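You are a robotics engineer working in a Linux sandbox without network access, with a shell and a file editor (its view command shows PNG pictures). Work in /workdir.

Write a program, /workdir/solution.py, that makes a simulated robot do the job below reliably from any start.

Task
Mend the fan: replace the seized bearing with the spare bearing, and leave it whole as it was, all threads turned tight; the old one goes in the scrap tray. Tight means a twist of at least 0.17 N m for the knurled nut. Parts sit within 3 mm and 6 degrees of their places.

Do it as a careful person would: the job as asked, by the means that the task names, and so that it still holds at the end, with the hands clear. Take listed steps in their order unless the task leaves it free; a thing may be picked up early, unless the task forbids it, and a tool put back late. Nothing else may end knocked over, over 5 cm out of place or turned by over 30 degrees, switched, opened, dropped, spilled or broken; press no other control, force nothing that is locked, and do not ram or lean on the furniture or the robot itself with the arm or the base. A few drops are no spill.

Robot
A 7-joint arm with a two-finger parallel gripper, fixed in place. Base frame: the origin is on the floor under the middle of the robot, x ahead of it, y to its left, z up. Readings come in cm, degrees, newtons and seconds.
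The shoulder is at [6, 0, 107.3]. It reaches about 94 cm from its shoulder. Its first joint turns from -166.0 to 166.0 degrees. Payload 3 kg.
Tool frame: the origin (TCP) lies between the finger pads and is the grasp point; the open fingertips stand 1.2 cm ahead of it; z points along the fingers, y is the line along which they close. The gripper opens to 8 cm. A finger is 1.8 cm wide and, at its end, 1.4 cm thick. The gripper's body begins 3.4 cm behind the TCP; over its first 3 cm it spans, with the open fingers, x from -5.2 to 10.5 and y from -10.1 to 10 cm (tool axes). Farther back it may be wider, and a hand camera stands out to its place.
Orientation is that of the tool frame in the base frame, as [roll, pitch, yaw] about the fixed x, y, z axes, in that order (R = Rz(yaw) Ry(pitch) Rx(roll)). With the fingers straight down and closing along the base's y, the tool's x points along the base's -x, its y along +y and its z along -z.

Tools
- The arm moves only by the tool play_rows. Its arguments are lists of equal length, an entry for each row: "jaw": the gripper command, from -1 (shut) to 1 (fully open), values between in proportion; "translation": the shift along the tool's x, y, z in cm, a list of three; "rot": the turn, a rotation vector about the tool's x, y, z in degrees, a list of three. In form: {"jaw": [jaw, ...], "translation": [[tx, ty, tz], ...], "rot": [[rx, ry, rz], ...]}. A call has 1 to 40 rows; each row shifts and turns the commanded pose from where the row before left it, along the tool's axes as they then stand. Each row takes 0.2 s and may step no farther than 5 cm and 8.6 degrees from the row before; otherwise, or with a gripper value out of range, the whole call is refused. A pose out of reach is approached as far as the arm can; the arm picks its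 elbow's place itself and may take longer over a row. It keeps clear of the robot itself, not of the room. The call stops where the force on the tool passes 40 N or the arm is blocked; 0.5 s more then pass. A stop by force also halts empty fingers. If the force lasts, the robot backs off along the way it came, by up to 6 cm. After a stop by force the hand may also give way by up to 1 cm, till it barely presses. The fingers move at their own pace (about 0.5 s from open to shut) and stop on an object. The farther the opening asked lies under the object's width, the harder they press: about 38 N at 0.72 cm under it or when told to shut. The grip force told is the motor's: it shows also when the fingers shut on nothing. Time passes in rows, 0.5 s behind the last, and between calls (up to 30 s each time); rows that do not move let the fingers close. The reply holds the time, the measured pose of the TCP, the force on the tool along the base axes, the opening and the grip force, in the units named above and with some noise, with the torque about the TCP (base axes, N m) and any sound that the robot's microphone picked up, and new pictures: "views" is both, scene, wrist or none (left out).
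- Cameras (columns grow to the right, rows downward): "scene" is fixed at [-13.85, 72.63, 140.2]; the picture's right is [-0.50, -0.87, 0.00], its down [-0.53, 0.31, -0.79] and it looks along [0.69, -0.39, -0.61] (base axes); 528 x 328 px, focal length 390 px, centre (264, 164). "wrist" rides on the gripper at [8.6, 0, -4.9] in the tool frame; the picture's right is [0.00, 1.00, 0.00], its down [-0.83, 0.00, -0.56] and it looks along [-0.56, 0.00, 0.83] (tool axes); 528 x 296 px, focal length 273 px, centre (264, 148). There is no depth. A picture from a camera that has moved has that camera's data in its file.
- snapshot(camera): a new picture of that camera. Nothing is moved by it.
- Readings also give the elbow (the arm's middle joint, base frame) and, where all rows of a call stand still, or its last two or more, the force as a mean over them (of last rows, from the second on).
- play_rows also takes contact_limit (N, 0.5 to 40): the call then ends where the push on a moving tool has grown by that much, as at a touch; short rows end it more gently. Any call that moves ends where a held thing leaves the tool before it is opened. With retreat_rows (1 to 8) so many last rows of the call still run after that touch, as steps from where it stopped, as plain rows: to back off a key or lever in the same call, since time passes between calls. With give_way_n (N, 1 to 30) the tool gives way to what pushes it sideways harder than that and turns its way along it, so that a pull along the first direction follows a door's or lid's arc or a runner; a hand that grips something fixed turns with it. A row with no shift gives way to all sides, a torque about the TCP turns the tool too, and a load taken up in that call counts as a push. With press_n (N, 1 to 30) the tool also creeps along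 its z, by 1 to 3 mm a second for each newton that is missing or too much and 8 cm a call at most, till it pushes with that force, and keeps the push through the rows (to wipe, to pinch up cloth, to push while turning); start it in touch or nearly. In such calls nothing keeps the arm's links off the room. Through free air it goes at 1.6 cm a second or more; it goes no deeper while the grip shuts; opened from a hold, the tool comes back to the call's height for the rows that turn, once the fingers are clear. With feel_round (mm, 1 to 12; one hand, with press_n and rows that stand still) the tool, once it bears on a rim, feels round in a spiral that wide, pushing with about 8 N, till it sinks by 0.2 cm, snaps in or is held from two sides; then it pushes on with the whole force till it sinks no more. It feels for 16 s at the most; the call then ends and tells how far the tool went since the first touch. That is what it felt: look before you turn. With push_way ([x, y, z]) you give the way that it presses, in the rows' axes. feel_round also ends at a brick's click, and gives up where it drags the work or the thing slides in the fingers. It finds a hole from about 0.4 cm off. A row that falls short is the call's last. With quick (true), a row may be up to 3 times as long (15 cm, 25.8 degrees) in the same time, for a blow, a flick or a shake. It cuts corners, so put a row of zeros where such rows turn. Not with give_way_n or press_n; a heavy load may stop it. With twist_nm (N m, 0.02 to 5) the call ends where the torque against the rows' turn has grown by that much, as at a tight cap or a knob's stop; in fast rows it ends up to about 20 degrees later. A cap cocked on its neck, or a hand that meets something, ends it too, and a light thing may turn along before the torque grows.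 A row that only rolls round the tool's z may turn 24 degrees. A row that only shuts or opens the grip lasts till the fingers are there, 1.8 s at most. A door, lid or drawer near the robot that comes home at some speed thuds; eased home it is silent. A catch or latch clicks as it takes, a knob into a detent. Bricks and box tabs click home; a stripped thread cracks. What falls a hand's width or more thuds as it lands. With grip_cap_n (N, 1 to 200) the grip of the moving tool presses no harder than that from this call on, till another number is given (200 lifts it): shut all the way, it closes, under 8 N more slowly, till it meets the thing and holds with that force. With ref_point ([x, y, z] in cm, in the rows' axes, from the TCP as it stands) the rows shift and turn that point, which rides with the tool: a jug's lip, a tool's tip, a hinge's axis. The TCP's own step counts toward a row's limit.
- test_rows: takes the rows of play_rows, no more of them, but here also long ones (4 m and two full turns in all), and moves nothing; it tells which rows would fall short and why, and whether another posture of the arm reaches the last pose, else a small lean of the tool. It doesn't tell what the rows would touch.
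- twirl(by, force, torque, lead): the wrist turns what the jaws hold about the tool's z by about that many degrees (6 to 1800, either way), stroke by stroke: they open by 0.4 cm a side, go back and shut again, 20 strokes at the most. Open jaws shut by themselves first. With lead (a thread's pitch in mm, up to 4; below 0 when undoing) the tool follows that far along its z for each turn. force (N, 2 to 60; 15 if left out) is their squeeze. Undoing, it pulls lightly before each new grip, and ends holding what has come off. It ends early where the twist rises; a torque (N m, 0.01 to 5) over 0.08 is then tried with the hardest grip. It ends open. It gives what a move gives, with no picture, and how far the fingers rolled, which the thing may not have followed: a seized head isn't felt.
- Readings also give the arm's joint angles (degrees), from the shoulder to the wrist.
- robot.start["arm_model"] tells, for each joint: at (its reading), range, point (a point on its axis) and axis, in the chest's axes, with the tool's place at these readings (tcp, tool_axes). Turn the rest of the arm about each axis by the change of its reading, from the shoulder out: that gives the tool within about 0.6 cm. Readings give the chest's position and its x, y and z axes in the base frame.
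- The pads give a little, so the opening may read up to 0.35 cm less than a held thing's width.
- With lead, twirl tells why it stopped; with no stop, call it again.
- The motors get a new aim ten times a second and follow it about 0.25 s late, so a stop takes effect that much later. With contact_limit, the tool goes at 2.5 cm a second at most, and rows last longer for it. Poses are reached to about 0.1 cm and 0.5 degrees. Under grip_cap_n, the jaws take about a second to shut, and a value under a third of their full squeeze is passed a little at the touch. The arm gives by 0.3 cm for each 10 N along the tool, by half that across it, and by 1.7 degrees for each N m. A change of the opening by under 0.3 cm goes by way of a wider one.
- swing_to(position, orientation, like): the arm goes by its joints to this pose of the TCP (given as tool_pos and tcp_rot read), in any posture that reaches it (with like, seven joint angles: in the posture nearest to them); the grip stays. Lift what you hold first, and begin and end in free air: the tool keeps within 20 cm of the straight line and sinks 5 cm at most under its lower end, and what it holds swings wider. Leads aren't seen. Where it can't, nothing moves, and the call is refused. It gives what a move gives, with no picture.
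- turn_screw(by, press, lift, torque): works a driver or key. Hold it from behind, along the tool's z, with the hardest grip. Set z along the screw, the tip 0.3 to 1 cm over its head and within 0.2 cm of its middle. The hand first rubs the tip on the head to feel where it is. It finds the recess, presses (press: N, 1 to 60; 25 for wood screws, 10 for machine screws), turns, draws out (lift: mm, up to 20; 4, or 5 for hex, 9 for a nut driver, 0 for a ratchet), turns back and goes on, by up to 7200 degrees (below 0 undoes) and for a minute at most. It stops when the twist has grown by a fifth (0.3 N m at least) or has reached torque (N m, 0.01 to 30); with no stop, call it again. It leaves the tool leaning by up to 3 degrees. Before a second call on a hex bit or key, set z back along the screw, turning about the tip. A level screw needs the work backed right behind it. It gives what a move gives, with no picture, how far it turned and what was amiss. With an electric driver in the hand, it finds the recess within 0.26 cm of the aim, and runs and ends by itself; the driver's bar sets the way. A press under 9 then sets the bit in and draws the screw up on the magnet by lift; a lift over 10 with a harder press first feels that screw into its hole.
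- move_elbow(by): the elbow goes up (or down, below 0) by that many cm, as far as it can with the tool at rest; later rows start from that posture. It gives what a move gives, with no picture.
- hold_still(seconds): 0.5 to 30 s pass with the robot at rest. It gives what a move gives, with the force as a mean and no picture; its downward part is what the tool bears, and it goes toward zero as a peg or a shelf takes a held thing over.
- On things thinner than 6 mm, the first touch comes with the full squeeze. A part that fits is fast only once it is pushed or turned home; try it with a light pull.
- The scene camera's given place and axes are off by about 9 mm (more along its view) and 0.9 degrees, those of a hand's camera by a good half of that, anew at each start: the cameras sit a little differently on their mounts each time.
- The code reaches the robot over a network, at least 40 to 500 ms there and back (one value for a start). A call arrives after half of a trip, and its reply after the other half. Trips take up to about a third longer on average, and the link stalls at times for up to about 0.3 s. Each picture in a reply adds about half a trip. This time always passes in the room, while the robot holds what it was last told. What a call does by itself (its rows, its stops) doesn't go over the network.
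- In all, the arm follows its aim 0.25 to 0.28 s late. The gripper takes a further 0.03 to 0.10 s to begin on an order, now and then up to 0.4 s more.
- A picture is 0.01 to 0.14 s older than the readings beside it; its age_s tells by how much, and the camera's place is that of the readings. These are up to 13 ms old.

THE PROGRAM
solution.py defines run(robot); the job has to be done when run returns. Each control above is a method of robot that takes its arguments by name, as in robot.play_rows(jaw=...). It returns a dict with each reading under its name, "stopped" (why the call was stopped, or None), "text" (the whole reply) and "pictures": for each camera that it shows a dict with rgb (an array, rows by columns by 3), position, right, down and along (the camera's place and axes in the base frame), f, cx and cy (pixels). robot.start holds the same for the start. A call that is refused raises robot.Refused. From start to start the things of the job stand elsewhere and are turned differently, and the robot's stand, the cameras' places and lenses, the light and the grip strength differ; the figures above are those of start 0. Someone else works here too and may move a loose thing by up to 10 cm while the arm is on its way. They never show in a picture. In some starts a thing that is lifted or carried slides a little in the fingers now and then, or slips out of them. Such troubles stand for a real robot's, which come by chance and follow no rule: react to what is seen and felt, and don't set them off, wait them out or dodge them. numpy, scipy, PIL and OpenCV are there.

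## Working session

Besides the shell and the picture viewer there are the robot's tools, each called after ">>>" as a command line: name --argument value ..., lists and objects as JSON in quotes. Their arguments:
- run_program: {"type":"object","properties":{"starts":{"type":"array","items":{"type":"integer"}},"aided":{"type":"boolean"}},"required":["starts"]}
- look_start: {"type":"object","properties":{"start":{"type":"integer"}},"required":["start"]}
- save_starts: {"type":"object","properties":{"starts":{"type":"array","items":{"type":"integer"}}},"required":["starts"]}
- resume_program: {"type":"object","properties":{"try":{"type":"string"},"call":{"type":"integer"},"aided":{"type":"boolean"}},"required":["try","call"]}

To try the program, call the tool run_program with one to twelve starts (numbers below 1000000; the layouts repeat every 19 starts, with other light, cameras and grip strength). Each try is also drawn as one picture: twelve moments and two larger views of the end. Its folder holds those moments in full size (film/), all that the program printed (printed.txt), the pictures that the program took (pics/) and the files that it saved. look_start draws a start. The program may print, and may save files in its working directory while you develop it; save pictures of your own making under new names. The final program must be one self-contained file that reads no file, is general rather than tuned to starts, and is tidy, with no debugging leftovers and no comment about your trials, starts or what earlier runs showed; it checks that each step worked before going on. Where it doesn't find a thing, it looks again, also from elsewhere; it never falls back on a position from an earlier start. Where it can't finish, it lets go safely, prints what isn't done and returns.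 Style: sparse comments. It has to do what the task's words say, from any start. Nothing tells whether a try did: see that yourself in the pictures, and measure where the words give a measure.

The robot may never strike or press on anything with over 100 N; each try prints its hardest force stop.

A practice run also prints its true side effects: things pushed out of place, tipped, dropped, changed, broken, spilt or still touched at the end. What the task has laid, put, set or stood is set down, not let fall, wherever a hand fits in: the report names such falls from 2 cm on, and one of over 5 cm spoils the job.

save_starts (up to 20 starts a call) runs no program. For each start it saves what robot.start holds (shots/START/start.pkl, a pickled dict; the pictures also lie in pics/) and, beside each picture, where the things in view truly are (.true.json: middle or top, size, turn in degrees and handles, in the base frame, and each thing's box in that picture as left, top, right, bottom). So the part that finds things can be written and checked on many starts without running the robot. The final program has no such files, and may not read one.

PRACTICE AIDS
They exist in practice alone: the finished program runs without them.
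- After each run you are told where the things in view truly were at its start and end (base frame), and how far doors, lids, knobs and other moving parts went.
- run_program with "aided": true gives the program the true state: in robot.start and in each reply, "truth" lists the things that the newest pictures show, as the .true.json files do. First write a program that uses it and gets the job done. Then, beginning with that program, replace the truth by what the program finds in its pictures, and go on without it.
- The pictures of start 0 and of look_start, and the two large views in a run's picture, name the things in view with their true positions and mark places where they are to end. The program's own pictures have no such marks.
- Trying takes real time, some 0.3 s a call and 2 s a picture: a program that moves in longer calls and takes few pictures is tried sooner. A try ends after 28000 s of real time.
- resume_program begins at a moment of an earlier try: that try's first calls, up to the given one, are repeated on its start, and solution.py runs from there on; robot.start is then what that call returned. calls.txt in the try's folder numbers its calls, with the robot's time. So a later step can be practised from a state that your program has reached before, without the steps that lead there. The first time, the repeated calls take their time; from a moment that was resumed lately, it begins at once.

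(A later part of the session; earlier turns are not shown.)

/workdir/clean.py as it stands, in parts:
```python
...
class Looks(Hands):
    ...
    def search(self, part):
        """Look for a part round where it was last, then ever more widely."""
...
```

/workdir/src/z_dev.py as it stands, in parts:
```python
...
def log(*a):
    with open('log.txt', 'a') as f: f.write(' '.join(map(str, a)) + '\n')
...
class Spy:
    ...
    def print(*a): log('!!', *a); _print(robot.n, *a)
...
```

```bash
cd /workdir && python3 lg.py 032_start81 | cut -c1-220; grep -n "passed its limit\|40 N" runs/032_start81/log.txt | cut -c1-300; cat runs/032_start81/printed.txt | tail
```

```text
23    heard: pop
99    stopped in row 28: the force on the tool passed its limit at 40 N (the readings are from after the stop); the commanded pose is now the meas
187    heard: pop 
229    heard: snap 
417    heard: snap 
430 !! The fan is mended and the seized bearing lies in the scrap tray.
155:99 33 {'grip_cap_n': 25.0} t: 287.2 | p: [25.72, 35.26, 82.71] | r: [-179.9, 0.1, 152.7] | f: [-0.8, -2.4, 1.5] | M: [-0.03, 0.02, -0.05] | w: 2.26 | g: 5.2 | stops so far: 1, the hardest at 40 N | stopped in row 28: the force on the tool passed its limit at 40 N (the readings are from after the
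156:100 26 {'grip_cap_n': 25.0} t: 295.2 | p: [25.68, 35.17, 82.73] | r: [-179.8, -0.3, -117.2] | f: [-1.4, -4.0, 1.2] | M: [-0.02, -0.01, 0.04] | w: 2.2 | g: 23.7 | stops so far: 1, the hardest at 40 N 
157:101 33 {'grip_cap_n': 25.0} t: 306.1 | p: [25.72, 35.22, 82.85] | r: [-180.0, -0.5, -117.3] | f: [-1.8, -2.2, 0.5] | M: [0.02, -0.04, 0.0] | w: 2.21 | g: 21.2 | stops so far: 1, the hardest at 40 N 
158:102 33 {'grip_cap_n': 25.0} t: 316.5 | p: [25.73, 35.23, 82.98] | r: [-180.0, -0.3, -117.7] | f: [-3.1, -3.1, 3.4] | M: [-0.02, -0.01, 0.05] | w: 2.19 | g: 22.5 | stops so far: 1, the hardest at 40 N 
159:103 11 {'grip_cap_n': 30.0} t: 320.9 | p: [25.68, 35.25, 83.07] | r: [-179.9, -0.3, -116.9] | f: [0.9, -3.5, 1.5] | M: [0.03, 0.0, 0.06] | w: 2.18 | g: 28.0 | stops so far: 1, the hardest at 40 N 
161:104 3  t: 322.2 | p: [25.68, 35.25, 83.07] | r: [-180.0, -0.4, -117.0] | F: [1.28, -2.96, 1.42] | M: [0.01, 0.02, -0.03] | w: 2.18 | g: 28.1 | stops so far: 1, the hardest at 40 N 
162:105 4  t: 323.8 | p: [25.68, 35.25, 83.07] | r: [-180.0, -0.3, -117.2] | F: [0.37, 0.53, -3.75] | M: [0.02, 0.02, 0.03] | w: 2.18 | g: 27.9 | stops so far: 1, the hardest at 40 N 
163:106 1  t: 324.7 | p: [25.68, 35.25, 83.07] | r: [-180.0, -0.3, -117.3] | f: [-0.5, -1.0, 0.8] | M: [0.0, -0.01, 0.0] | w: 2.18 | g: 28.7 | stops so far: 1, the hardest at 40 N 
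165:107 11 {'grip_cap_n': 30.0} t: 328.7 | p: [25.75, 35.35, 83.15] | r: [-179.9, 0.0, -117.1] | f: [-0.3, 0.1, 0.8] | M: [0.04, 0.03, 0.01] | w: 2.18 | g: 28.9 | stops so far: 1, the hardest at 40 N 
167:108 3  t: 330.0 | p: [25.75, 35.35, 83.15] | r: [-180.0, 0.0, -117.3] | F: [-0.42, 0.31, 0.44] | M: [0.02, 0.02, 0.01] | w: 2.18 | g: 28.4 | stops so far: 1, the hardest at 40 N 
168:109 4  t: 331.6 | p: [25.75, 35.35, 83.15] | r: [180.0, 0.0, -117.4] | F: [0.28, 1.0, -3.41] | M: [0.05, 0.07, -0.03] | w: 2.18 | g: 28.1 | stops so far: 1, the hardest at 40 N 
169:110 1  t: 332.5 | p: [25.75, 35.35, 83.15] | r: [-179.9, 0.0, -117.4] | f: [-0.8, -0.6, 0.0] | M: [0.02, 0.04, 0.02] | w: 2.18 | g: 28.0 | stops so far: 1, the hardest at 40 N 
171:111 11 {'grip_cap_n': 30.0} t: 336.7 | p: [25.73, 35.32, 83.15] | r: [-180.0, -0.1, -116.9] | f: [-1.1, 1.1, 0.5] | M: [-0.01, 0.02, 0.03] | w: 2.18 | g: 28.6 | stops so far: 1, the hardest at 40 N 
173:112 3  t: 338.0 | p: [25.73, 35.32, 83.15] | r: [-180.0, -0.1, -117.0] | F: [0.12, -0.32, 0.12] | M: [0.01, -0.03, 0.02] | w: 2.18 | g: 28.2 | stops so far: 1, the hardest at 40 N 
174:113 4  t: 339.6 | p: [25.74, 35.31, 83.15] | r: [180.0, -0.1, -117.1] | F: [1.05, 1.39, -7.8] | M: [0.0, -0.02, -0.01] | w: 2.18 | g: 28.7 | stops so far: 1, the hardest at 40 N 
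175:114 1  t: 341.3 | p: [25.74, 35.31, 83.15] | r: [180.0, -0.1, -117.1] | f: [-0.7, 0.8, -1.0] | M: [0.01, -0.02, 0.01] | w: 2.18 | g: 28.6 | stops so far: 1, the hardest at 40 N 
177:115 11 {'grip_cap_n': 30.0} t: 345.8 | p: [25.71, 35.29, 83.28] | r: [-180.0, -0.1, -117.3] | f: [-0.6, -2.2, 4.1] | M: [-0.03, 0.02, 0.02] | w: 2.15 | g: 28.0 | stops so far: 1, the hardest at 40 N 
179:116 3  t: 347.1 | p: [25.72, 35.29, 83.28] | r: [-180.0, 0.0, -117.3] | F: [-0.47, -1.54, 4.19] | M: [0.0, 0.02, 0.03] | w: 2.15 | g: 27.3 | stops so far: 1, the hardest at 40 N 
180:117 4  t: 348.7 | p: [25.71, 35.29, 83.29] | r: [180.0, 0.0, -117.4] | F: [0.1, -0.06, 0.31] | M: [0.02, -0.01, 0.0] | w: 2.15 | g: 27.7 | stops so far: 1, the hardest at 40 N 
181:118 4  t: 350.2 | p: [25.72, 35.28, 83.3] | r: [180.0, 0.0, -117.4] | F: [0.92, 1.98, -7.91] | M: [0.03, -0.02, -0.01] | w: 2.13 | g: 27.6 | stops so far: 1, the hardest at 40 N 
182:119 2  t: 351.4 | p: [25.71, 35.28, 83.3] | r: [180.0, -0.1, -117.4] | f: [-1.8, -1.9, 3.8] | M: [-0.04, 0.02, 0.0] | w: 2.13 | g: 28.1 | stops so far: 1, the hardest at 40 N 
184:120 11 {'grip_cap_n': 30.0} t: 355.8 | p: [25.73, 35.3, 83.18] | r: [-179.9, -0.1, -117.3] | f: [-0.9, 0.9, -0.5] | M: [0.03, 0.07, 0.0] | w: 2.16 | g: 28.4 | stops so far: 1, the hardest at 40 N 
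186:121 3  t: 357.2 | p: [25.73, 35.3, 83.18] | r: [-179.9, -0.1, -117.3] | F: [-0.21, 0.05, 0.06] | M: [0.03, 0.03, 0.01] | w: 2.16 | g: 27.9 | stops so far: 1, the hardest at 40 N 
187:122 4  t: 358.7 | p: [25.73, 35.3, 83.18] | r: [-179.9, -0.1, -117.3] | F: [0.37, 1.18, -4.01] | M: [-0.03, -0.01, -0.01] | w: 2.16 | g: 28.2 | stops so far: 1, the hardest at 40 N 
188:123 1  t: 359.8 | p: [25.73, 35.3, 83.18] | r: [-179.9, -0.1, -117.3] | f: [0.1, -1.1, 0.8] | M: [0.01, 0.03, 0.05] | w: 2.16 | g: 27.9 | stops so far: 1, the hardest at 40 N 
190:124 11 {'grip_cap_n': 30.0} t: 363.9 | p: [25.68, 35.25, 83.3] | r: [180.0, -0.3, -117.1] | f: [-3.5, -1.2, 2.4] | M: [-0.02, 0.03, 0.04] | w: 2.15 | g: 27.5 | stops so far: 1, the hardest at 40 N 
192:125 3  t: 365.3 | p: [25.68, 35.25, 83.3] | r: [180.0, -0.3, -117.2] | F: [-2.68, -0.94, 0.85] | M: [-0.03, -0.01, 0.02] | w: 2.15 | g: 27.5 | stops so far: 1, the hardest at 40 N 
193:126 4  t: 366.8 | p: [25.68, 35.25, 83.31] | r: [180.0, -0.3, -117.3] | F: [-2.21, 0.13, -2.81] | M: [-0.02, 0.02, -0.02] | w: 2.15 | g: 27.7 | stops so far: 1, the hardest at 40 N 
194:127 1  t: 367.8 | p: [25.68, 35.25, 83.31] | r: [179.9, -0.3, -117.3] | f: [-3.6, -2.5, 4.9] | M: [-0.04, 0.04, 0.05] | w: 2.15 | g: 27.2 | stops so far: 1, the hardest at 40 N 
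196:128 11 {'grip_cap_n': 30.0} t: 372.1 | p: [25.68, 35.3, 83.38] | r: [-179.9, 0.1, -117.2] | f: [-1.1, -2.1, 4.8] | M: [-0.03, 0.03, -0.01] | w: 2.14 | g: 29.0 | stops so far: 1, the hardest at 40 N 
198:129 3  t: 373.5 | p: [25.68, 35.3, 83.38] | r: [-179.9, 0.1, -117.2] | F: [-0.86, -1.45, 4.41] | M: [-0.01, 0.01, 0.05] | w: 2.14 | g: 28.5 | stops so far: 1, the hardest at 40 N 
199:130 4  t: 375.1 | p: [25.68, 35.3, 83.38] | r: [-179.9, 0.1, -117.5] | F: [0.51, 0.58, -3.91] | M: [0.03, 0.02, 0.01] | w: 2.14 | g: 28.3 | stops so far: 1, the hardest at 40 N 
200:131 1  t: 376.0 | p: [25.68, 35.3, 83.38] | r: [-179.9, 0.1, -117.5] | f: [-1.0, -0.5, 3.2] | M: [0.01, 0.09, -0.02] | w: 2.14 | g: 28.9 | stops so far: 1, the hardest at 40 N 
202:132 11 {'grip_cap_n': 30.0} t: 380.0 | p: [25.69, 35.26, 83.37] | r: [180.0, 0.0, -117.0] | f: [-1.5, -2.1, 5.3] | M: [-0.04, -0.03, -0.03] | w: 2.14 | g: 28.0 | stops so far: 1, the hardest at 40 N 
204:133 3  t: 381.3 | p: [25.69, 35.26, 83.37] | r: [-180.0, 0.0, -117.1] | F: [-1.18, -1.47, 3.86] | M: [-0.02, -0.02, -0.02] | w: 2.14 | g: 27.9 | stops so far: 1, the hardest at 40 N 
205:134 4  t: 382.9 | p: [25.73, 35.26, 83.46] | r: [179.9, 0.0, -117.3] | F: [-0.5, -0.28, -0.32] | M: [0.0, 0.02, -0.01] | w: 2.14 | g: 27.9 | stops so far: 1, the hardest at 40 N 
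206:135 4  t: 384.4 | p: [25.76, 35.29, 83.57] | r: [179.8, -0.1, -117.3] | F: [-2.27, -0.96, -0.23] | M: [0.01, 0.1, 0.02] | w: 2.14 | g: 27.8 | stops so far: 1, the hardest at 40 N 
207:136 4  t: 385.9 | p: [25.75, 35.27, 83.71] | r: [179.9, 0.0, -117.3] | F: [-0.47, -0.23, -0.43] | M: [0.0, -0.01, -0.03] | w: 2.14 | g: 28.7 | stops so far: 1, the hardest at 40 N 
208:137 3  t: 387.3 | p: [25.7, 35.28, 83.38] | r: [179.9, 0.0, -117.3] | f: [0.2, -0.2, -0.3] | M: [0.01, -0.03, 0.01] | w: 2.14 | g: 28.3 | stops so far: 1, the hardest at 40 N 
210:138 16 {'contact_limit': 6.0} t: 391.2 | p: [25.72, 35.31, 84.94] | r: [179.9, 0.0, -117.3] | f: [0.1, -1.3, 0.1] | M: [-0.03, -0.02, -0.01] | w: 2.14 | g: 28.5 | stops so far: 1, the hardest at 40 N 
212:139 1  t: 392.2 | p: [25.73, 35.27, 85.22] | r: [179.9, 0.0, -117.3] | f: [0.0, 1.0, -1.1] | M: [0.03, -0.03, 0.0] | w: 2.14 | g: 27.8 | stops so far: 1, the hardest at 40 N 
216:141 1  t: 393.9 | p: [25.84, 35.35, 86.4] | r: [-179.9, -0.3, -117.3] | f: [-0.5, 0.4, 0.9] | M: [0.0, -0.01, -0.03] | w: 2.14 | g: 28.4 | stops so far: 1, the hardest at 40 N 
218:142 11  t: 396.8 | p: [21.73, 48.94, 86.3] | r: [179.8, 0.3, 162.5] | f: [0.6, 0.0, -0.3] | M: [0.03, 0.01, 0.0] | w: 2.14 | g: 28.0 | stops so far: 1, the hardest at 40 N 
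219:143 5  t: 398.6 | p: [21.8, 48.87, 79.55] | r: [-180.0, -0.1, 161.5] | f: [0.8, -0.3, 0.7] | M: [-0.01, 0.0, 0.02] | w: 2.14 | g: 28.0 | stops so far: 1, the hardest at 40 N 
221:144 7 {'contact_limit': 4.0} t: 400.7 | p: [21.76, 48.91, 77.1] | r: [-179.9, -0.1, 161.5] | f: [0.0, 0.3, 0.6] | M: [-0.01, 0.01, 0.03] | w: 2.14 | g: 28.3 | stops so far: 1, the hardest at 40 N 
222:145 16 {'contact_limit': 2.5} t: 403.5 | p: [21.84, 48.86, 76.3] | r: [-179.9, -0.1, 161.5] | f: [-1.1, -0.4, 0.0] | M: [0.01, -0.04, 0.0] | w: 2.14 | g: 28.0 | stops so far: 1, the hardest at 40 N | stopped in row 10: TOUCH 
224:146 2  t: 404.9 | p: [21.84, 48.86, 76.3] | r: [-179.9, -0.1, 161.5] | F: [-0.06, -0.02, 0.15] | M: [0.0, -0.02, 0.03] | w: 3.47 | g: 0.1 | stops so far: 1, the hardest at 40 N 
226:147 5  t: 406.6 | p: [21.87, 48.74, 81.25] | r: [-179.9, -0.1, 161.5] | f: [0.3, 0.9, -0.2] | M: [-0.02, 0.01, 0.0] | w: 3.47 | g: 0.1 | stops so far: 1, the hardest at 40 N 
228:148 1  t: 407.8 | p: [21.87, 48.77, 81.26] | r: [-179.9, -0.1, 161.5] | F: [0.04, 0.21, -0.13] | M: [0.02, 0.02, 0.01] | w: 5.55 | g: 0.1 | stops so far: 1, the hardest at 40 N 
230:149 5  t: 409.6 | p: [22.02, 48.87, 89.67] | r: [-179.9, -0.1, 161.5] | f: [-0.4, -0.1, 0.1] | M: [0.03, -0.01, 0.02] | w: 5.55 | g: 0.0 | stops so far: 1, the hardest at 40 N 
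232:150 9 {'views': 'wrist'} t: 412.1 | p: [30.75, 36.93, 92.98] | r: [179.8, -0.2, -142.5] | f: [0.3, 0.0, -0.9] | M: [-0.02, -0.01, -0.05] | w: 5.55 | g: 0.1 | stops so far: 1, the hardest at 40 N #23
233:151 11 {'views': 'wrist'} t: 415.2 | p: [30.91, 36.95, 92.9] | r: [-179.9, 0.0, -72.0] | f: [-0.9, -0.5, -0.2] | M: [0.01, -0.01, 0.0] | w: 5.55 | g: 0.1 | stops so far: 1, the hardest at 40 N #24
237:152 1  t: 416.6 | p: [30.72, 36.89, 92.93] | r: [-179.8, 0.0, -72.1] | f: [-0.3, 0.5, -0.5] | M: [-0.01, -0.01, -0.03] | w: 5.55 | g: 0.2 | stops so far: 1, the hardest at 40 N 
238:153 16 {'contact_limit': 3.5} t: 420.6 | p: [30.76, 36.82, 84.91] | r: [-179.8, -0.1, -72.1] | f: [0.3, 0.5, -0.1] | M: [-0.02, 0.01, -0.03] | w: 5.55 | g: 0.1 | stops so far: 1, the hardest at 40 N 
239:154 10 {'contact_limit': 3.5} t: 423.3 | p: [30.75, 36.84, 83.31] | r: [-179.8, 0.0, -72.1] | f: [0.3, -0.1, 0.3] | M: [0.02, 0.03, -0.04] | w: 5.55 | g: 0.1 | stops so far: 1, the hardest at 40 N 
240:155 1  t: 424.3 | p: [30.76, 36.85, 83.41] | r: [-179.8, 0.0, -72.1] | f: [0.2, 0.0, -1.2] | M: [0.01, 0.02, -0.02] | w: 5.55 | g: 0.1 | stops so far: 1, the hardest at 40 N 
241:156 1  t: 425.2 | p: [30.75, 36.85, 83.41] | r: [-179.8, 0.0, -72.1] | f: [0.0, -0.7, 0.4] | M: [0.0, 0.0, 0.0] | w: 5.55 | g: 0.1 | stops so far: 1, the hardest at 40 N 
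242:157 1  t: 426.2 | p: [30.65, 36.92, 83.31] | r: [-179.8, 0.0, -72.1] | f: [0.1, -0.6, 0.1] | M: [0.01, 0.03, 0.0] | w: 5.55 | g: 0.0 | stops so far: 1, the hardest at 40 N 
243:158 1  t: 427.1 | p: [30.67, 36.82, 83.31] | r: [-179.8, 0.0, -72.1] | f: [-0.3, -0.6, -0.8] | M: [0.01, 0.01, 0.03] | w: 5.55 | g: 0.1 | stops so far: 1, the hardest at 40 N 
244:159 1  t: 428.1 | p: [30.66, 36.82, 83.42] | r: [-179.8, 0.0, -72.1] | f: [-0.3, -0.2, -0.1] | M: [0.0, -0.02, 0.02] | w: 5.55 | g: 0.1 | stops so far: 1, the hardest at 40 N 
245:160 1  t: 429.0 | p: [30.65, 36.83, 83.32] | r: [-179.8, 0.0, -72.1] | f: [0.4, -0.3, -0.9] | M: [-0.01, 0.02, -0.01] | w: 5.55 | g: 0.1 | stops so far: 1, the hardest at 40 N 
247:161 3 {'grip_cap_n': 30.0} t: 430.9 | p: [30.66, 36.84, 83.33] | r: [-180.0, 0.0, -72.1] | F: [0.2, -0.03, 0.06] | M: [-0.03, 0.05, -0.01] | w: 3.76 | g: 28.9 | stops so far: 1, the hardest at 40 N 
249:162 16 {'contact_limit': 15.0} t: 434.9 | p: [30.68, 36.82, 84.93] | r: [-179.9, 0.0, -72.1] | f: [0.4, 0.1, -1.3] | M: [0.01, 0.02, 0.03] | w: 3.76 | g: 28.4 | stops so far: 1, the hardest at 40 N 
251:163 11  t: 437.8 | p: [30.7, 36.86, 91.12] | r: [-179.9, 0.0, -72.1] | f: [-0.3, 0.4, -2.1] | M: [0.0, 0.01, 0.01] | w: 3.76 | g: 28.2 | stops so far: 1, the hardest at 40 N 
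254:165 7  t: 440.3 | p: [12.8, 36.71, 91.14] | r: [-179.7, 0.0, -60.2] | f: [-1.2, -0.8, -1.1] | M: [0.01, -0.01, -0.02] | w: 3.76 | g: 28.8 | stops so far: 1, the hardest at 40 N 
255:166 8  t: 442.7 | p: [12.61, 36.98, 80.65] | r: [179.9, 0.1, -60.3] | f: [0.3, 0.9, -0.9] | M: [0.01, -0.01, -0.02] | w: 3.76 | g: 28.0 | stops so far: 1, the hardest at 40 N 
257:167 7 {'contact_limit': 4.0} t: 444.8 | p: [12.58, 36.91, 78.1] | r: [179.9, 0.1, -60.2] | f: [0.5, 0.1, -0.2] | M: [0.04, -0.03, -0.01] | w: 3.76 | g: 28.5 | stops so far: 1, the hardest at 40 N 
258:168 16 {'contact_limit': 2.5} t: 447.9 | p: [12.54, 36.94, 77.11] | r: [179.9, 0.1, -60.3] | f: [0.7, -0.2, 0.3] | M: [0.03, -0.09, 0.01] | w: 3.76 | g: 28.3 | stops so far: 1, the hardest at 40 N | stopped in row 12: TOUCH 
260:169 2  t: 449.3 | p: [12.55, 36.94, 77.11] | r: [179.9, 0.1, -60.3] | F: [-0.06, -0.02, -0.05] | M: [0.07, 0.02, 0.01] | w: 5.65 | g: 0.1 | stops so far: 1, the hardest at 40 N 
262:170 5  t: 451.2 | p: [12.45, 36.95, 82.06] | r: [179.9, 0.1, -60.3] | f: [-0.7, -0.1, -0.5] | M: [0.0, -0.04, 0.0] | w: 5.65 | g: 0.2 | stops so far: 1, the hardest at 40 N 
264:171 1  t: 452.4 | p: [12.46, 36.95, 82.08] | r: [179.9, 0.1, -60.3] | F: [0.01, 0.1, 0.42] | M: [-0.03, 0.01, -0.03] | w: 4.33 | g: 0.1 | stops so far: 1, the hardest at 40 N 
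266:172 4  t: 454.0 | p: [12.55, 36.87, 89.53] | r: [179.9, 0.2, -60.3] | f: [0.1, 0.5, 0.1] | M: [-0.02, 0.02, 0.03] | w: 4.33 | g: 0.0 | stops so far: 1, the hardest at 40 N 
268:173 12 {'views': 'wrist'} t: 457.1 | p: [30.81, 36.98, 93.11] | r: [-179.8, 0.0, -142.5] | f: [0.7, -0.6, 0.0] | M: [0.0, -0.02, 0.01] | w: 4.33 | g: 0.1 | stops so far: 1, the hardest at 40 N #25
269:174 11 {'views': 'wrist'} t: 460.2 | p: [30.66, 36.78, 92.93] | r: [-180.0, -0.1, -72.3] | f: [0.3, 0.0, 0.3] | M: [0.03, 0.03, 0.04] | w: 4.33 | g: 0.1 | stops so far: 1, the hardest at 40 N #26
274:176 6  t: 462.7 | p: [30.7, 37.19, 89.35] | r: [179.9, -42.0, -72.5] | f: [0.1, 0.9, -1.5] | M: [-0.02, 0.01, -0.03] | w: 4.33 | g: 0.1 | stops so far: 1, the hardest at 40 N 
276:177 1  t: 463.7 | p: [30.61, 37.07, 89.38] | r: [179.9, -42.0, -72.4] | f: [0.5, -0.7, -0.6] | M: [-0.01, 0.03, 0.0] | w: 4.33 | g: 0.1 | stops so far: 1, the hardest at 40 N 
277:178 12 {'contact_limit': 3.5} t: 466.8 | p: [30.63, 36.93, 83.39] | r: [179.8, -42.0, -72.4] | f: [-0.8, 0.3, 0.0] | M: [-0.01, -0.02, -0.01] | w: 4.33 | g: 0.1 | stops so far: 1, the hardest at 40 N 
278:179 10 {'contact_limit': 3.5} t: 469.6 | p: [30.64, 36.82, 82.01] | r: [179.8, -42.0, -72.3] | f: [0.0, -0.3, -0.1] | M: [0.03, 0.01, 0.01] | w: 4.33 | g: 0.1 | stops so far: 1, the hardest at 40 N 
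< truncated lines 85-259 >
... w: 2.15 | g: 28.3 | stops so far: 1, the hardest at 40 N | stopped in row 7: TOUCH 
545:356 4  t: 860.5 | p: [25.85, 35.64, 83.63] | r: [-179.7, 0.1, -118.2] | F: [-0.1, 0.01, 0.18] | M: [0.01, 0.01, 0.0] | w: 2.15 | g: 28.2 | stops so far: 1, the hardest at 40 N 
546:357 1  t: 861.5 | p: [25.83, 35.73, 83.63] | r: [-179.7, 0.1, -118.2] | f: [0.2, -0.4, 0.5] | M: [0.03, -0.03, -0.04] | w: 2.15 | g: 28.5 | stops so far: 1, the hardest at 40 N 
547:358 6 {'contact_limit': 2.5} t: 862.8 | p: [25.82, 35.71, 83.63] | r: [-179.7, 0.1, -118.2] | f: [-0.2, -0.1, -0.7] | M: [0.0, -0.03, 0.0] | w: 2.15 | g: 27.7 | stops so far: 1, the hardest at 40 N | stopped in row 3: TOUCH 
548:359 2  t: 863.9 | p: [25.77, 35.61, 83.93] | r: [-179.7, 0.1, -118.2] | f: [0.6, -0.4, -0.3] | M: [-0.01, 0.0, -0.02] | w: 2.15 | g: 28.2 | stops so far: 1, the hardest at 40 N 
549:360 1  t: 864.9 | p: [25.9, 35.52, 83.9] | r: [-179.7, 0.1, -118.2] | f: [0.4, 0.7, -0.8] | M: [-0.01, -0.01, -0.02] | w: 2.15 | g: 28.1 | stops so far: 1, the hardest at 40 N 
550:361 1  t: 865.8 | p: [25.89, 35.53, 83.99] | r: [-179.7, 0.1, -118.2] | f: [-0.7, 0.4, -0.3] | M: [-0.02, 0.01, 0.01] | w: 2.15 | g: 27.9 | stops so far: 1, the hardest at 40 N 
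551:362 1  t: 866.8 | p: [25.89, 35.53, 83.99] | r: [-179.7, 0.1, -118.2] | f: [0.5, 0.3, -0.5] | M: [0.01, 0.01, -0.01] | w: 2.15 | g: 27.8 | stops so far: 1, the hardest at 40 N 
552:363 1  t: 867.7 | p: [25.94, 35.44, 83.99] | r: [-179.7, 0.1, -118.2] | f: [-1.7, 0.2, -0.5] | M: [0.01, 0.01, 0.03] | w: 2.15 | g: 27.2 | stops so far: 1, the hardest at 40 N 
553:364 1  t: 868.7 | p: [25.79, 35.51, 83.98] | r: [-179.7, 0.1, -118.2] | f: [0.2, 0.5, -0.3] | M: [0.01, 0.01, 0.03] | w: 2.15 | g: 28.6 | stops so far: 1, the hardest at 40 N 
554:365 1  t: 869.6 | p: [25.91, 35.46, 83.9] | r: [-179.7, 0.1, -118.2] | f: [-0.2, 0.3, -0.6] | M: [-0.01, 0.03, 0.01] | w: 2.15 | g: 28.5 | stops so far: 1, the hardest at 40 N 
555:366 9 {'contact_limit': 2.5} t: 871.7 | p: [25.88, 35.52, 83.58] | r: [-179.7, 0.1, -118.2] | f: [-0.3, -0.4, 0.3] | M: [-0.03, 0.0, -0.01] | w: 2.15 | g: 27.8 | stops so far: 1, the hardest at 40 N | stopped in row 7: TOUCH 
556:367 4  t: 873.3 | p: [25.88, 35.52, 83.58] | r: [-179.7, 0.1, -118.2] | F: [-0.15, -0.18, -0.49] | M: [0.01, 0.04, -0.02] | w: 2.15 | g: 28.5 | stops so far: 1, the hardest at 40 N 
557:368 1  t: 874.2 | p: [25.88, 35.52, 83.58] | r: [-179.7, 0.1, -118.2] | f: [0.4, -0.3, -1.1] | M: [0.0, -0.02, -0.03] | w: 2.15 | g: 27.8 | stops so far: 1, the hardest at 40 N 
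558:369 5 {'contact_limit': 2.5} t: 875.6 | p: [25.89, 35.41, 83.54] | r: [-179.7, 0.1, -118.2] | f: [-0.8, 0.0, 1.0] | M: [0.04, 0.03, 0.01] | w: 2.15 | g: 28.0 | stops so far: 1, the hardest at 40 N | stopped in row 3: TOUCH 
559:370 4  t: 877.1 | p: [25.89, 35.41, 83.54] | r: [-179.7, 0.1, -118.2] | F: [-0.52, -0.33, -0.15] | M: [-0.03, 0.0, -0.03] | w: 2.15 | g: 27.7 | stops so far: 1, the hardest at 40 N 
560:371 1  t: 878.1 | p: [25.89, 35.41, 83.54] | r: [-179.7, 0.1, -118.2] | f: [0.7, -0.2, -0.4] | M: [0.01, -0.02, 0.03] | w: 2.15 | g: 28.1 | stops so far: 1, the hardest at 40 N 
561:372 5 {'contact_limit': 2.5} t: 879.8 | p: [25.81, 35.4, 83.16] | r: [-179.7, 0.1, -118.2] | f: [-0.2, 0.1, 0.2] | M: [0.01, -0.02, 0.01] | w: 2.15 | g: 28.1 | stops so far: 1, the hardest at 40 N 
563:373 5 {'contact_limit': 2.0} t: 881.1 | p: [25.81, 35.39, 83.01] | r: [-179.7, 0.1, -118.2] | f: [-0.7, 0.4, -0.2] | M: [-0.02, -0.01, 0.02] | w: 2.15 | g: 28.0 | stops so far: 1, the hardest at 40 N | stopped in row 3: TOUCH 
565:374 6  t: 883.1 | p: [25.79, 35.29, 82.9] | r: [180.0, -0.2, 151.6] | f: [-4.7, -0.5, -2.9] | M: [0.01, 0.04, -0.02] | w: 2.15 | g: 27.6 | stops so far: 1, the hardest at 40 N 
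567:375 2  t: 884.9 | p: [25.79, 35.29, 82.91] | r: [180.0, -0.2, 151.5] | F: [-0.23, -0.13, 0.15] | M: [0.0, 0.0, 0.01] | w: 3.47 | g: 0.0 | stops so far: 1, the hardest at 40 N 
569:376 1  t: 885.8 | p: [25.88, 35.45, 83.04] | r: [-179.9, -0.2, 151.5] | f: [0.1, 1.2, -0.7] | M: [-0.01, 0.0, -0.03] | w: 3.47 | g: 0.0 | stops so far: 1, the hardest at 40 N 
570:377 1  t: 886.8 | p: [25.79, 35.43, 83.06] | r: [180.0, -0.2, 151.5] | f: [-0.3, -1.2, -0.7] | M: [-0.01, -0.01, 0.0] | w: 3.47 | g: 0.0 | stops so far: 1, the hardest at 40 N 
571:378 1  t: 887.7 | p: [25.7, 35.38, 83.03] | r: [180.0, -0.2, 151.5] | f: [-0.7, 0.7, 1.6] | M: [0.0, 0.0, 0.01] | w: 3.47 | g: 0.0 | stops so far: 1, the hardest at 40 N 
572:379 1  t: 888.6 | p: [25.74, 35.46, 82.98] | r: [-179.9, -0.2, 151.5] | f: [0.6, 0.4, -0.3] | M: [0.05, -0.02, 0.02] | w: 3.47 | g: 0.1 | stops so far: 1, the hardest at 40 N 
574:380 33 {'twist_nm': 0.12, 'grip_cap_n': 25.0} t: 898.8 | p: [25.83, 35.23, 82.89] | r: [-179.9, 0.2, 151.4] | f: [4.3, -9.5, 3.5] | M: [0.0, -0.06, -0.02] | w: 2.24 | g: 23.1 | stops so far: 1, the hardest at 40 N 
575:381 33 {'twist_nm': 0.12, 'grip_cap_n': 25.0} t: 909.8 | p: [25.74, 35.32, 82.72] | r: [-179.8, -0.1, 151.5] | f: [2.0, -6.8, -0.1] | M: [-0.15, 0.0, 0.03] | w: 2.19 | g: 23.5 | stops so far: 1, the hardest at 40 N 
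576:382 33 {'twist_nm': 0.12, 'grip_cap_n': 25.0} t: 921.0 | p: [25.72, 35.25, 82.61] | r: [179.9, 0.2, 151.8] | f: [2.2, -7.3, 1.3] | M: [0.0, -0.01, 0.0] | w: 2.19 | g: 22.9 | stops so far: 1, the hardest at 40 N 
577:383 33 {'twist_nm': 0.12, 'grip_cap_n': 25.0} t: 931.9 | p: [25.83, 35.17, 82.59] | r: [-179.9, 0.2, 151.8] | f: [1.1, -10.0, 4.4] | M: [0.04, -0.08, 0.01] | w: 2.18 | g: 22.4 | stops so far: 1, the hardest at 40 N 
578:384 33 {'twist_nm': 0.12, 'grip_cap_n': 25.0} t: 942.9 | p: [25.78, 35.18, 82.39] | r: [-179.9, 0.1, 151.9] | f: [2.2, -8.4, 0.6] | M: [0.01, 0.02, 0.01] | w: 2.15 | g: 24.2 | stops so far: 1, the hardest at 40 N 
579:385 33 {'twist_nm': 0.12, 'grip_cap_n': 25.0} t: 954.9 | p: [25.68, 35.24, 82.4] | r: [-180.0, 0.0, 151.6] | f: [-2.5, -7.4, 0.9] | M: [0.07, -0.07, -0.02] | w: 2.21 | g: 22.7 | stops so far: 1, the hardest at 40 N 
580:386 33 {'twist_nm': 0.12, 'grip_cap_n': 25.0} t: 965.9 | p: [25.75, 35.25, 82.38] | r: [-179.7, 0.2, 151.4] | f: [0.6, -9.3, 1.8] | M: [-0.03, -0.01, 0.0] | w: 2.24 | g: 23.8 | stops so far: 1, the hardest at 40 N 
581:387 33 {'twist_nm': 0.12, 'grip_cap_n': 25.0} t: 976.8 | p: [25.72, 35.26, 82.4] | r: [-179.8, 0.1, 151.7] | f: [1.4, -8.6, 1.1] | M: [0.01, -0.01, 0.05] | w: 2.23 | g: 23.4 | stops so far: 1, the hardest at 40 N 
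582:388 33 {'twist_nm': 0.12, 'grip_cap_n': 25.0} t: 981.3 | p: [25.79, 35.33, 82.35] | r: [-179.8, 0.2, 178.5] | f: [-0.9, 0.7, 0.1] | M: [0.08, -0.04, -0.03] | w: 2.21 | g: 23.8 | stops so far: 1, the hardest at 40 N | stopped in row 11: the torque grew by the amount asked; the commanded pose is n
583:389 19 {'grip_cap_n': 42.0} t: 986.6 | p: [25.77, 35.13, 82.33] | r: [-179.8, 0.4, 152.1] | f: [0.0, -3.8, 1.3] | M: [-0.08, -0.04, 0.29] | w: 2.18 | g: 36.4 | stops so far: 1, the hardest at 40 N 
584:390 19 {'grip_cap_n': 42.0} t: 992.0 | p: [25.77, 35.12, 82.34] | r: [-179.7, 0.1, 151.6] | f: [-1.0, -4.0, 0.4] | M: [0.06, -0.01, 0.27] | w: 2.18 | g: 35.7 | stops so far: 1, the hardest at 40 N 
585:391 19 {'grip_cap_n': 200.0} t: 997.3 | p: [25.81, 35.14, 82.36] | r: [-179.7, 0.1, 151.5] | f: [-0.6, -4.4, 0.2] | M: [-0.03, 0.01, 0.2] | w: 2.17 | g: 36.9 | stops so far: 1, the hardest at 40 N 
586:392 19 {'grip_cap_n': 200.0} t: 1003.3 | p: [25.83, 35.15, 82.36] | r: [-179.8, 0.0, 151.6] | f: [1.4, -6.5, 0.2] | M: [0.02, -0.01, 0.25] | w: 2.17 | g: 36.2 | stops so far: 1, the hardest at 40 N 
588:393 7  t: 1006.7 | p: [25.78, 35.27, 82.33] | r: [180.0, -0.2, -118.2] | F: [-2.42, -0.25, 0.43] | M: [-0.03, -0.01, 0.08] | w: 2.17 | g: 36.1 | stops so far: 1, the hardest at 40 N 
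589:394 1  t: 1007.6 | p: [25.8, 35.28, 82.32] | r: [-179.9, 0.0, -124.1] | f: [0.4, 0.8, -0.4] | M: [0.06, -0.05, 0.24] | w: 2.18 | g: 35.9 | stops so far: 1, the hardest at 40 N 
590:395 1  t: 1008.6 | p: [25.82, 35.28, 82.32] | r: [-179.9, 0.0, -130.2] | f: [1.1, -0.8, 0.6] | M: [0.05, 0.05, 0.3] | w: 2.21 | g: 36.4 | stops so far: 1, the hardest at 40 N 
593:396 2  t: 1009.9 | p: [25.82, 35.28, 82.32] | r: [-179.9, 0.0, -130.4] | F: [0.11, 0.02, -0.29] | M: [0.01, 0.02, -0.01] | w: 3.51 | g: 0.0 | stops so far: 1, the hardest at 40 N 
595:397 9  t: 1012.5 | p: [25.78, 35.28, 90.7] | r: [-179.9, 0.0, -130.4] | f: [0.6, -0.2, -0.2] | M: [0.01, -0.05, -0.01] | w: 3.51 | g: 0.0 | stops so far: 1, the hardest at 40 N 
597:398 3 {'views': 'wrist'} t: 1013.9 | p: [30.78, 36.92, 92.93] | r: [-179.9, 0.0, -143.5] | f: [-0.1, 1.3, 0.0] | M: [0.02, -0.03, 0.0] | w: 3.51 | g: 0.0 | stops so far: 1, the hardest at 40 N #49
598:399 11 {'views': 'wrist'} t: 1017.0 | p: [25.7, 35.58, 89.52] | r: [-179.8, 0.0, -73.1] | f: [0.2, -0.3, 0.6] | M: [0.04, -0.02, 0.01] | w: 3.51 | g: 0.2 | stops so far: 1, the hardest at 40 N #50
602:400 1  t: 1018.5 | p: [25.71, 35.58, 89.52] | r: [-179.8, 0.0, -73.2] | F: [0.02, 0.1, 0.24] | M: [-0.01, 0.01, -0.02] | w: 5.99 | g: 0.0 | stops so far: 1, the hardest at 40 N 
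604:401 9  t: 1021.1 | p: [47.45, 47.3, 89.44] | r: [179.9, -0.3, -100.2] | f: [-0.1, -0.3, 0.8] | M: [-0.03, 0.03, -0.01] | w: 5.99 | g: 0.0 | stops so far: 1, the hardest at 40 N 
605:402 2 {'views': 'wrist'} t: 1022.3 | p: [47.35, 47.3, 88.39] | r: [179.7, 0.2, -100.7] | f: [0.0, -0.3, -0.6] | M: [0.01, -0.01, 0.02] | w: 5.99 | g: 0.1 | stops so far: 1, the hardest at 40 N #51
608:403 19 {'contact_limit': 3.5} t: 1027.0 | p: [47.42, 47.35, 79.1] | r: [179.7, 0.2, -100.7] | f: [-0.4, -0.1, 0.7] | M: [0.02, 0.01, 0.02] | w: 5.99 | g: 0.1 | stops so far: 1, the hardest at 40 N 
609:404 11 {'contact_limit': 3.5} t: 1030.0 | p: [47.38, 47.38, 77.46] | r: [179.7, 0.2, -100.7] | f: [-0.3, -0.5, -0.2] | M: [-0.02, 0.01, 0.02] | w: 5.99 | g: 0.1 | stops so far: 1, the hardest at 40 N 
610:405 1  t: 1030.9 | p: [47.38, 47.36, 77.44] | r: [179.7, 0.2, -100.7] | f: [-0.2, 0.0, 0.2] | M: [-0.02, 0.01, 0.0] | w: 5.99 | g: 0.0 | stops so far: 1, the hardest at 40 N 
612:406 3 {'grip_cap_n': 30.0} t: 1033.0 | p: [47.38, 47.36, 77.45] | r: [179.7, 0.2, -100.7] | F: [0.08, -0.09, 0.14] | M: [-0.02, 0.02, -0.02] | w: 3.68 | g: 27.0 | stops so far: 1, the hardest at 40 N 
614:407 1 {'views': 'wrist'} t: 1034.0 | p: [47.38, 47.36, 77.45] | r: [179.7, 0.2, -100.7] | F: [0.24, -0.19, 0.24] | M: [0.0, 0.0, 0.0] | w: 3.68 | g: 27.1 | stops so far: 1, the hardest at 40 N #52
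616:408 5  t: 1036.0 | p: [47.47, 47.41, 80.43] | r: [179.7, 0.2, -100.8] | f: [-0.7, -0.5, -0.4] | M: [0.0, 0.0, -0.02] | w: 3.68 | g: 27.1 | stops so far: 1, the hardest at 40 N 
618:409 6  t: 1038.0 | p: [47.34, 47.27, 90.73] | r: [179.7, 0.2, -100.8] | f: [-0.4, 0.0, -0.8] | M: [-0.01, 0.0, 0.0] | w: 3.68 | g: 26.8 | stops so far: 1, the hardest at 40 N 
620:410 8 {'views': 'wrist'} t: 1040.4 | p: [30.83, 36.72, 92.47] | r: [-179.7, 0.1, -124.2] | f: [-0.8, -0.7, -0.4] | M: [0.01, 0.0, -0.07] | w: 3.68 | g: 27.1 | stops so far: 1, the hardest at 40 N #53
624:411 4 {'contact_limit': 4.0} t: 1042.1 | p: [30.83, 36.88, 90.96] | r: [-179.7, 0.1, -124.2] | f: [1.4, 0.3, -0.3] | M: [0.02, -0.01, 0.0] | w: 3.68 | g: 26.9 | stops so far: 1, the hardest at 40 N 
625:412 1  t: 1043.1 | p: [30.85, 36.8, 90.49] | r: [-179.7, 0.1, -124.2] | f: [-0.4, 0.2, -0.7] | M: [-0.03, -0.02, -0.02] | w: 3.68 | g: 27.6 | stops so far: 1, the hardest at 40 N 
626:413 1  t: 1044.0 | p: [30.83, 36.81, 90.49] | r: [-179.7, 0.1, -124.2] | f: [-0.5, 0.3, -1.5] | M: [0.0, -0.04, -0.02] | w: 3.68 | g: 26.5 | stops so far: 1, the hardest at 40 N 
627:414 19 {'contact_limit': 2.5} t: 1048.6 | p: [30.75, 36.74, 88.94] | r: [-179.7, 0.1, -124.1] | f: [1.1, 0.4, -0.7] | M: [0.01, 0.0, 0.03] | w: 3.68 | g: 26.4 | stops so far: 1, the hardest at 40 N 
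629:415 15 {'contact_limit': 2.5} t: 1050.9 | p: [30.79, 36.77, 88.4] | r: [-179.7, 0.1, -124.2] | f: [-0.3, -0.3, -0.2] | M: [-0.02, -0.02, -0.02] | w: 3.68 | g: 26.9 | stops so far: 1, the hardest at 40 N | stopped in row 8: TOUCH 
631:416 4  t: 1052.5 | p: [30.78, 36.8, 88.22] | r: [-179.7, 0.1, -124.2] | F: [0.16, -0.42, -0.64] | M: [-0.01, 0.01, 0.0] | w: 3.68 | g: 26.8 | stops so far: 1, the hardest at 40 N 
632:417 4  t: 1054.0 | p: [30.79, 36.77, 88.05] | r: [179.8, 0.1, -124.2] | F: [-1.11, 1.53, 1.83] | M: [0.15, 0.29, -0.05] | w: 3.68 | g: 27.0 | heard: snap | stops so far: 1, the hardest at 40 N 
633:418 4  t: 1055.6 | p: [30.79, 36.77, 88.05] | r: [179.8, 0.1, -124.2] | F: [-1.83, 1.82, 5.25] | M: [0.11, 0.23, -0.08] | w: 3.68 | g: 26.7 | stops so far: 1, the hardest at 40 N 
634:419 4  t: 1057.1 | p: [30.79, 36.77, 88.05] | r: [179.8, 0.2, -124.2] | F: [-2.66, 0.14, 10.3] | M: [0.14, 0.29, -0.07] | w: 3.68 | g: 26.9 | stops so far: 1, the hardest at 40 N 
635:420 4  t: 1058.7 | p: [30.79, 36.78, 88.05] | r: [179.8, 0.2, -124.2] | F: [-2.38, -2.69, 11.19] | M: [0.13, 0.3, -0.1] | w: 3.68 | g: 27.1 | stops so far: 1, the hardest at 40 N 
636:421 4  t: 1060.2 | p: [30.79, 36.78, 88.05] | r: [179.8, 0.2, -124.2] | F: [-2.78, -3.47, 13.55] | M: [0.12, 0.32, -0.05] | w: 3.68 | g: 27.2 | stops so far: 1, the hardest at 40 N 
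637:422 4  t: 1061.8 | p: [30.79, 36.78, 88.05] | r: [179.8, 0.2, -124.2] | F: [-1.18, -1.39, 5.74] | M: [0.12, 0.22, -0.02] | w: 3.68 | g: 26.7 | stops so far: 1, the hardest at 40 N 
638:423 4  t: 1063.3 | p: [30.79, 36.78, 88.05] | r: [179.9, 0.1, -124.2] | F: [-0.8, -0.3, 3.7] | M: [0.15, 0.25, -0.1] | w: 3.68 | g: 26.8 | stops so far: 1, the hardest at 40 N 
639:424 4  t: 1064.8 | p: [30.79, 36.78, 88.05] | r: [179.9, 0.1, -124.2] | F: [0.36, -0.07, -2.61] | M: [0.15, 0.19, -0.07] | w: 3.68 | g: 26.6 | stops so far: 1, the hardest at 40 N 
641:425 2  t: 1066.2 | p: [30.72, 36.68, 88.14] | r: [-179.8, 0.2, -124.3] | F: [-0.17, 0.29, -0.35] | M: [0.01, -0.01, 0.01] | w: 5.99 | g: 0.0 | stops so far: 1, the hardest at 40 N 
643:426 3  t: 1067.5 | p: [30.74, 36.63, 90.59] | r: [-179.8, 0.2, -124.3] | f: [-0.5, -1.3, 0.0] | M: [-0.01, 0.0, -0.04] | w: 5.99 | g: 0.1 | stops so far: 1, the hardest at 40 N 
645:427 5 {'views': 'wrist'} t: 1069.3 | p: [30.89, 36.93, 96.54] | r: [179.9, 0.1, -143.1] | f: [0.2, 0.7, 0.2] | M: [-0.02, -0.02, -0.02] | w: 5.99 | g: 0.1 | stops so far: 1, the hardest at 40 N #54
646:428 11 {'views': 'wrist'} t: 1072.5 | p: [30.69, 36.71, 96.5] | r: [-180.0, 0.0, -72.6] | f: [-0.3, -0.2, -0.4] | M: [-0.01, -0.04, -0.04] | w: 5.99 | g: 0.0 | stops so far: 1, the hardest at 40 N #55
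650:429 1  t: 1074.2 | p: [30.69, 36.71, 96.5] | r: [-180.0, 0.0, -72.6] | F: [-0.14, 0.07, 0.13] | M: [0.0, -0.03, -0.02] | w: 7.98 | g: 0.0 | stops so far: 1, the hardest at 40 N 
652:430 4  t: 1075.8 | p: [30.59, 36.68, 104.0] | r: [-180.0, 0.0, -72.6] | f: [1.2, 0.7, -0.3] | M: [-0.05, 0.0, 0.02] | w: 7.98 | g: 0.0 | stops so far: 1, the hardest at 40 N 
430 The fan is mended and the seized bearing lies in the scrap tray.
```

```bash
cd /workdir && sed -i 's/    l=re.sub(r.\\| stops so far\[^|\]\*.,..,l)/&/' lg.py; python3 lg.py 032_start71 376 396 r m | cut -c1-170; python3 lg.py 032_start71 v | grep "place_motor\|bring" | tail -6 | cut -c1-120; ls runs/032_start71
```

```text
376 2  p[33.31 72.56 82.9] r[179.9 -0.1 -75.2] F[-0.31 -0.03 0.27] M[-0.01 0.02 0.0] w3.5 g0.2
> fit_nut
377 1  p[33.38 72.74 82.95] r[179.9 -0.2 -75.2] f[0.1 0.3 -0.5] M[0.0 0.0 0.0] w3.5 g0.0
378 1  p[33.46 72.66 83.11] r[179.9 -0.1 -75.2] f[0.1 0.3 0.9] M[-0.01 0.0 0.02] w3.5 g0.1
379 1  p[33.43 72.53 82.97] r[179.9 -0.1 -75.2] f[0.0 -0.2 -0.1] M[0.02 0.0 0.03] w3.5 g0.0
380 1  p[33.38 72.62 83.02] r[179.9 -0.1 -75.2] f[0.2 0.6 -0.9] M[-0.01 0.01 -0.02] w3.5 g0.2
381 1  p[33.37 72.62 83.01] r[179.9 -0.1 -75.2] f[-0.6 -0.5 -0.4] M[-0.01 0.01 0.01] w3.5 g0.1
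382 1  p[33.44 72.52 83.0] r[179.9 -0.1 -75.2] f[0.3 -0.2 -0.1] M[-0.01 0.0 0.04] w3.5 g0.0
> strokes<tighten<fit_nut
383 33 {tw0.12 cap25.0} p[33.3 72.39 82.96] r[179.9 -0.1 -75.5] f[-3.8 -3.4 1.6] M[0.02 -0.04 -0.03] w2.21 g22.1
384 33 {tw0.12 cap25.0} p[33.27 72.42 82.83] r[179.9 -0.2 -75.3] f[-3.6 -3.5 0.2] M[-0.03 -0.01 -0.01] w2.2 g22.5
385 33 {tw0.12 cap25.0} p[33.26 72.34 82.76] r[179.7 -0.1 -75.1] f[-4.7 -8.1 2.0] M[-0.06 0.02 0.04] w2.23 g22.3
386 33 {tw0.12 cap25.0} p[33.21 72.38 82.65] r[179.8 -0.2 -75.1] f[-5.2 -5.2 2.4] M[-0.07 0.12 0.02] w2.23 g22.5
387 33 {tw0.12 cap25.0} p[33.16 72.38 82.45] r[179.8 -0.3 -75.6] f[-6.5 -8.1 1.4] M[-0.01 0.07 0.02] w2.23 g22.1
388 33 {tw0.12 cap25.0} p[33.15 72.4 82.47] r[179.7 -0.2 -74.9] f[-4.9 -5.4 0.7] M[0.04 0.03 0.02] w2.2 g22.7
389 33 {tw0.12 cap25.0} p[33.12 72.48 82.46] r[179.8 -0.2 -75.1] f[-7.9 -7.8 2.9] M[-0.02 0.05 -0.01] w2.2 g22.5
390 33 {tw0.12 cap25.0} p[33.02 72.34 82.47] r[179.8 -0.2 -75.0] f[-5.8 -6.8 1.8] M[-0.07 0.13 -0.02] w2.18 g22.4
391 33 {tw0.12 cap25.0} p[33.38 72.41 82.43] r[-179.8 0.0 -25.2] f[2.0 3.8 0.3] M[-0.07 -0.02 0.02] w2.18 g22.6 row 11the torque grew by the amount asked
392 19 {cap42.0} p[33.19 72.31 82.37] r[179.8 -0.1 -75.1] f[-3.4 -6.7 1.4] M[0.02 0.07 0.19] w2.13 g37.6
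393 19 {cap42.0} p[33.92 72.13 82.48] r[-179.9 -0.4 -21.3] f[0.0 -0.2 -0.5] M[-0.01 0.01 -0.02] w0.0 g28.0 row 14the held thing left the tool
!! Trying to screw on the second nut: the nut is not between the fingers.
> recover
394 2  p[33.92 72.13 82.49] r[-179.8 -0.4 -21.5] F[-0.01 -0.15 -0.11] M[-0.01 0.0 0.01] w3.5 g0.0
> rise<recover
395 10  p[33.96 72.01 91.64] r[-179.8 -0.4 -21.5] f[0.5 -0.5 -0.4] M[0.01 0.03 0.01] w3.5 g0.0
> motor_views<search<pick_up
396 4 {} p[37.96 70.0 93.01] r[179.8 -0.2 -40.5] f[0.1 0.1 -0.1] M[0.03 0.02 -0.03] w3.5 g0.1 #49
267 * place_motor True [37.88 69.89 74.02] t-29.5 tilt0 s0.56
283 * bring [37.9  69.93 74.02] t-29.5 tilt0 s0.57 8s
291 * place_motor True [37.9  69.9  74.02] t-29.5 tilt0 s0.52
303 * bring [37.93 69.91 74.02] t-30.1 tilt0 s0.43 9s
349 * place_motor True [37.93 69.9  74.02] t-30.2 tilt0 s0.50
366 * bring [37.97 69.91 74.02] t-30.2 tilt0 s0.62 9s
calls.txt
film
film.png
log.txt
meta.pkl
pics
printed.txt
solution.py
```

```bash
cd /workdir && cat > v/lat.py <<'EOF'
import re,glob,sys,numpy as np
for d in sorted(glob.glob('/workdir/runs/'+sys.argv[1]+'*')):
    tag='';groups=[];motor=None;cur=None
    for l in open(d+'/log.txt'):
        if l.startswith('>'): tag=l[2:].strip(); continue
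        m=re.match(r'\* (?:place_motor True|bring) \[([^\]]*)\] t(\S+)',l)
        if m: motor=(np.array(m.group(1).split(),float),float(m.group(2))); cur=None
        if re.match(r'\d+ 33 ',l) and tag.startswith('strokes') and 'stopped' not in l:
            p=np.array(eval(re.search(r'\| p: (\[[^\]]*\])',l).group(1))); f=np.array(eval(re.search(r'\| [fF]: (\[[^\]]*\])',l).group(1)))
            if cur is None: cur=[ 'T' if 'tighten' in tag else 'U',motor,[],[]]; groups.append(cur)
            cur[2].append(p);cur[3].append(f)
    out=[]
    for k,(mp,t),P,F in groups:
        P=np.mean(P,0);F=np.array(F);h=np.array([np.cos(np.radians(t)),np.sin(np.radians(t)),0])
        s=min((mp+5.3*h,mp-5.3*h),key=lambda s:np.hypot(*(s-P)[:2]))
        r=(s-[6,0,0])[:2];r/=np.linalg.norm(r);B=np.array([r,[-r[1],r[0]]])
        e=B@(P-s)[:2];f=B@F.mean(0)[:2]
        out.append(f'{k} {e[0]:+.2f},{e[1]:+.2f} F{f[0]:+.0f},{f[1]:+.0f} m{np.hypot(F[:,0],F[:,1]).max():.0f}')
    print(d[-7:],' | '.join(out))
EOF
python3 v/lat.py 032
```

```text
start71 U -0.02,+0.01 F-2,+0 m6 | U +0.02,+0.00 F+1,+0 m4 | T -0.05,-0.01 F-0,-0 m3 | T -0.24,+0.12 F-8,+3 m11
start75 U -0.13,-0.01 F-5,+2 m9 | U +0.03,+0.02 F+0,+0 m4 | T +0.04,+0.04 F+0,-0 m4 | T -0.13,+0.00 F-6,-1 m9
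start79 U -0.05,-0.00 F+0,-1 m5 | U +0.08,+0.01 F+1,+1 m4 | T +0.01,-0.05 F+0,-2 m6 | T +0.03,-0.06 F+1,+1 m7
start81 U -0.03,-0.03 F-2,-0 m6 | U -0.10,+0.03 F-3,-0 m4 | T +0.01,+0.05 F+1,+1 m3 | T -0.17,-0.12 F-7,-5 m10
start82 U -0.13,-0.09 F-3,-4 m9 | U -0.09,-0.04 F-3,+0 m6 | T +0.03,-0.00 F+3,+1 m6 | T -0.10,-0.09 F-4,-1 m7
start83 U -0.13,+0.06 F-2,+2 m7 | U +0.00,+0.01 F-0,+3 m4 | T -0.06,-0.02 F-1,-0 m4 | T -0.09,+0.05 F-1,+2 m5
start84 U -0.19,-0.04 F-5,-1 m7 | U -0.03,+0.06 F+2,+1 m4 | T -0.03,-0.03 F-1,-0 m4 | T -0.20,-0.00 F-7,-1 m9
start85 U -0.01,-0.05 F-3,-1 m6 | U -0.07,+0.06 F-3,+1 m5 | T +0.11,+0.04 F+4,+2 m6 | T -0.14,-0.08 F-6,-2 m9
start86 U -0.13,+0.04 F-6,-0 m7 | U -0.03,+0.04 F+0,-0 m4 | T -0.02,-0.05 F-2,-1 m7 | T -0.13,-0.00 F-4,+1 m9
start87 U -0.08,-0.06 F-2,-2 m8 | U +0.05,+0.03 F+1,+0 m4 | T +0.07,+0.03 F+2,+3 m5 | T -0.10,-0.01 F-5,-1 m7
start88 U -0.13,-0.08 F-3,-1 m5 | U -0.01,-0.00 F-1,+1 m5 | T +0.09,+0.10 F+4,+2 m6 | T -0.08,-0.05 F-2,-2 m5
start89 U -0.03,-0.05 F-5,-2 m7 | U +0.13,+0.02 F+3,+1 m4 | T +0.04,-0.07 F+0,-1 m5 | T -0.21,-0.26 F-7,-5 m10
```

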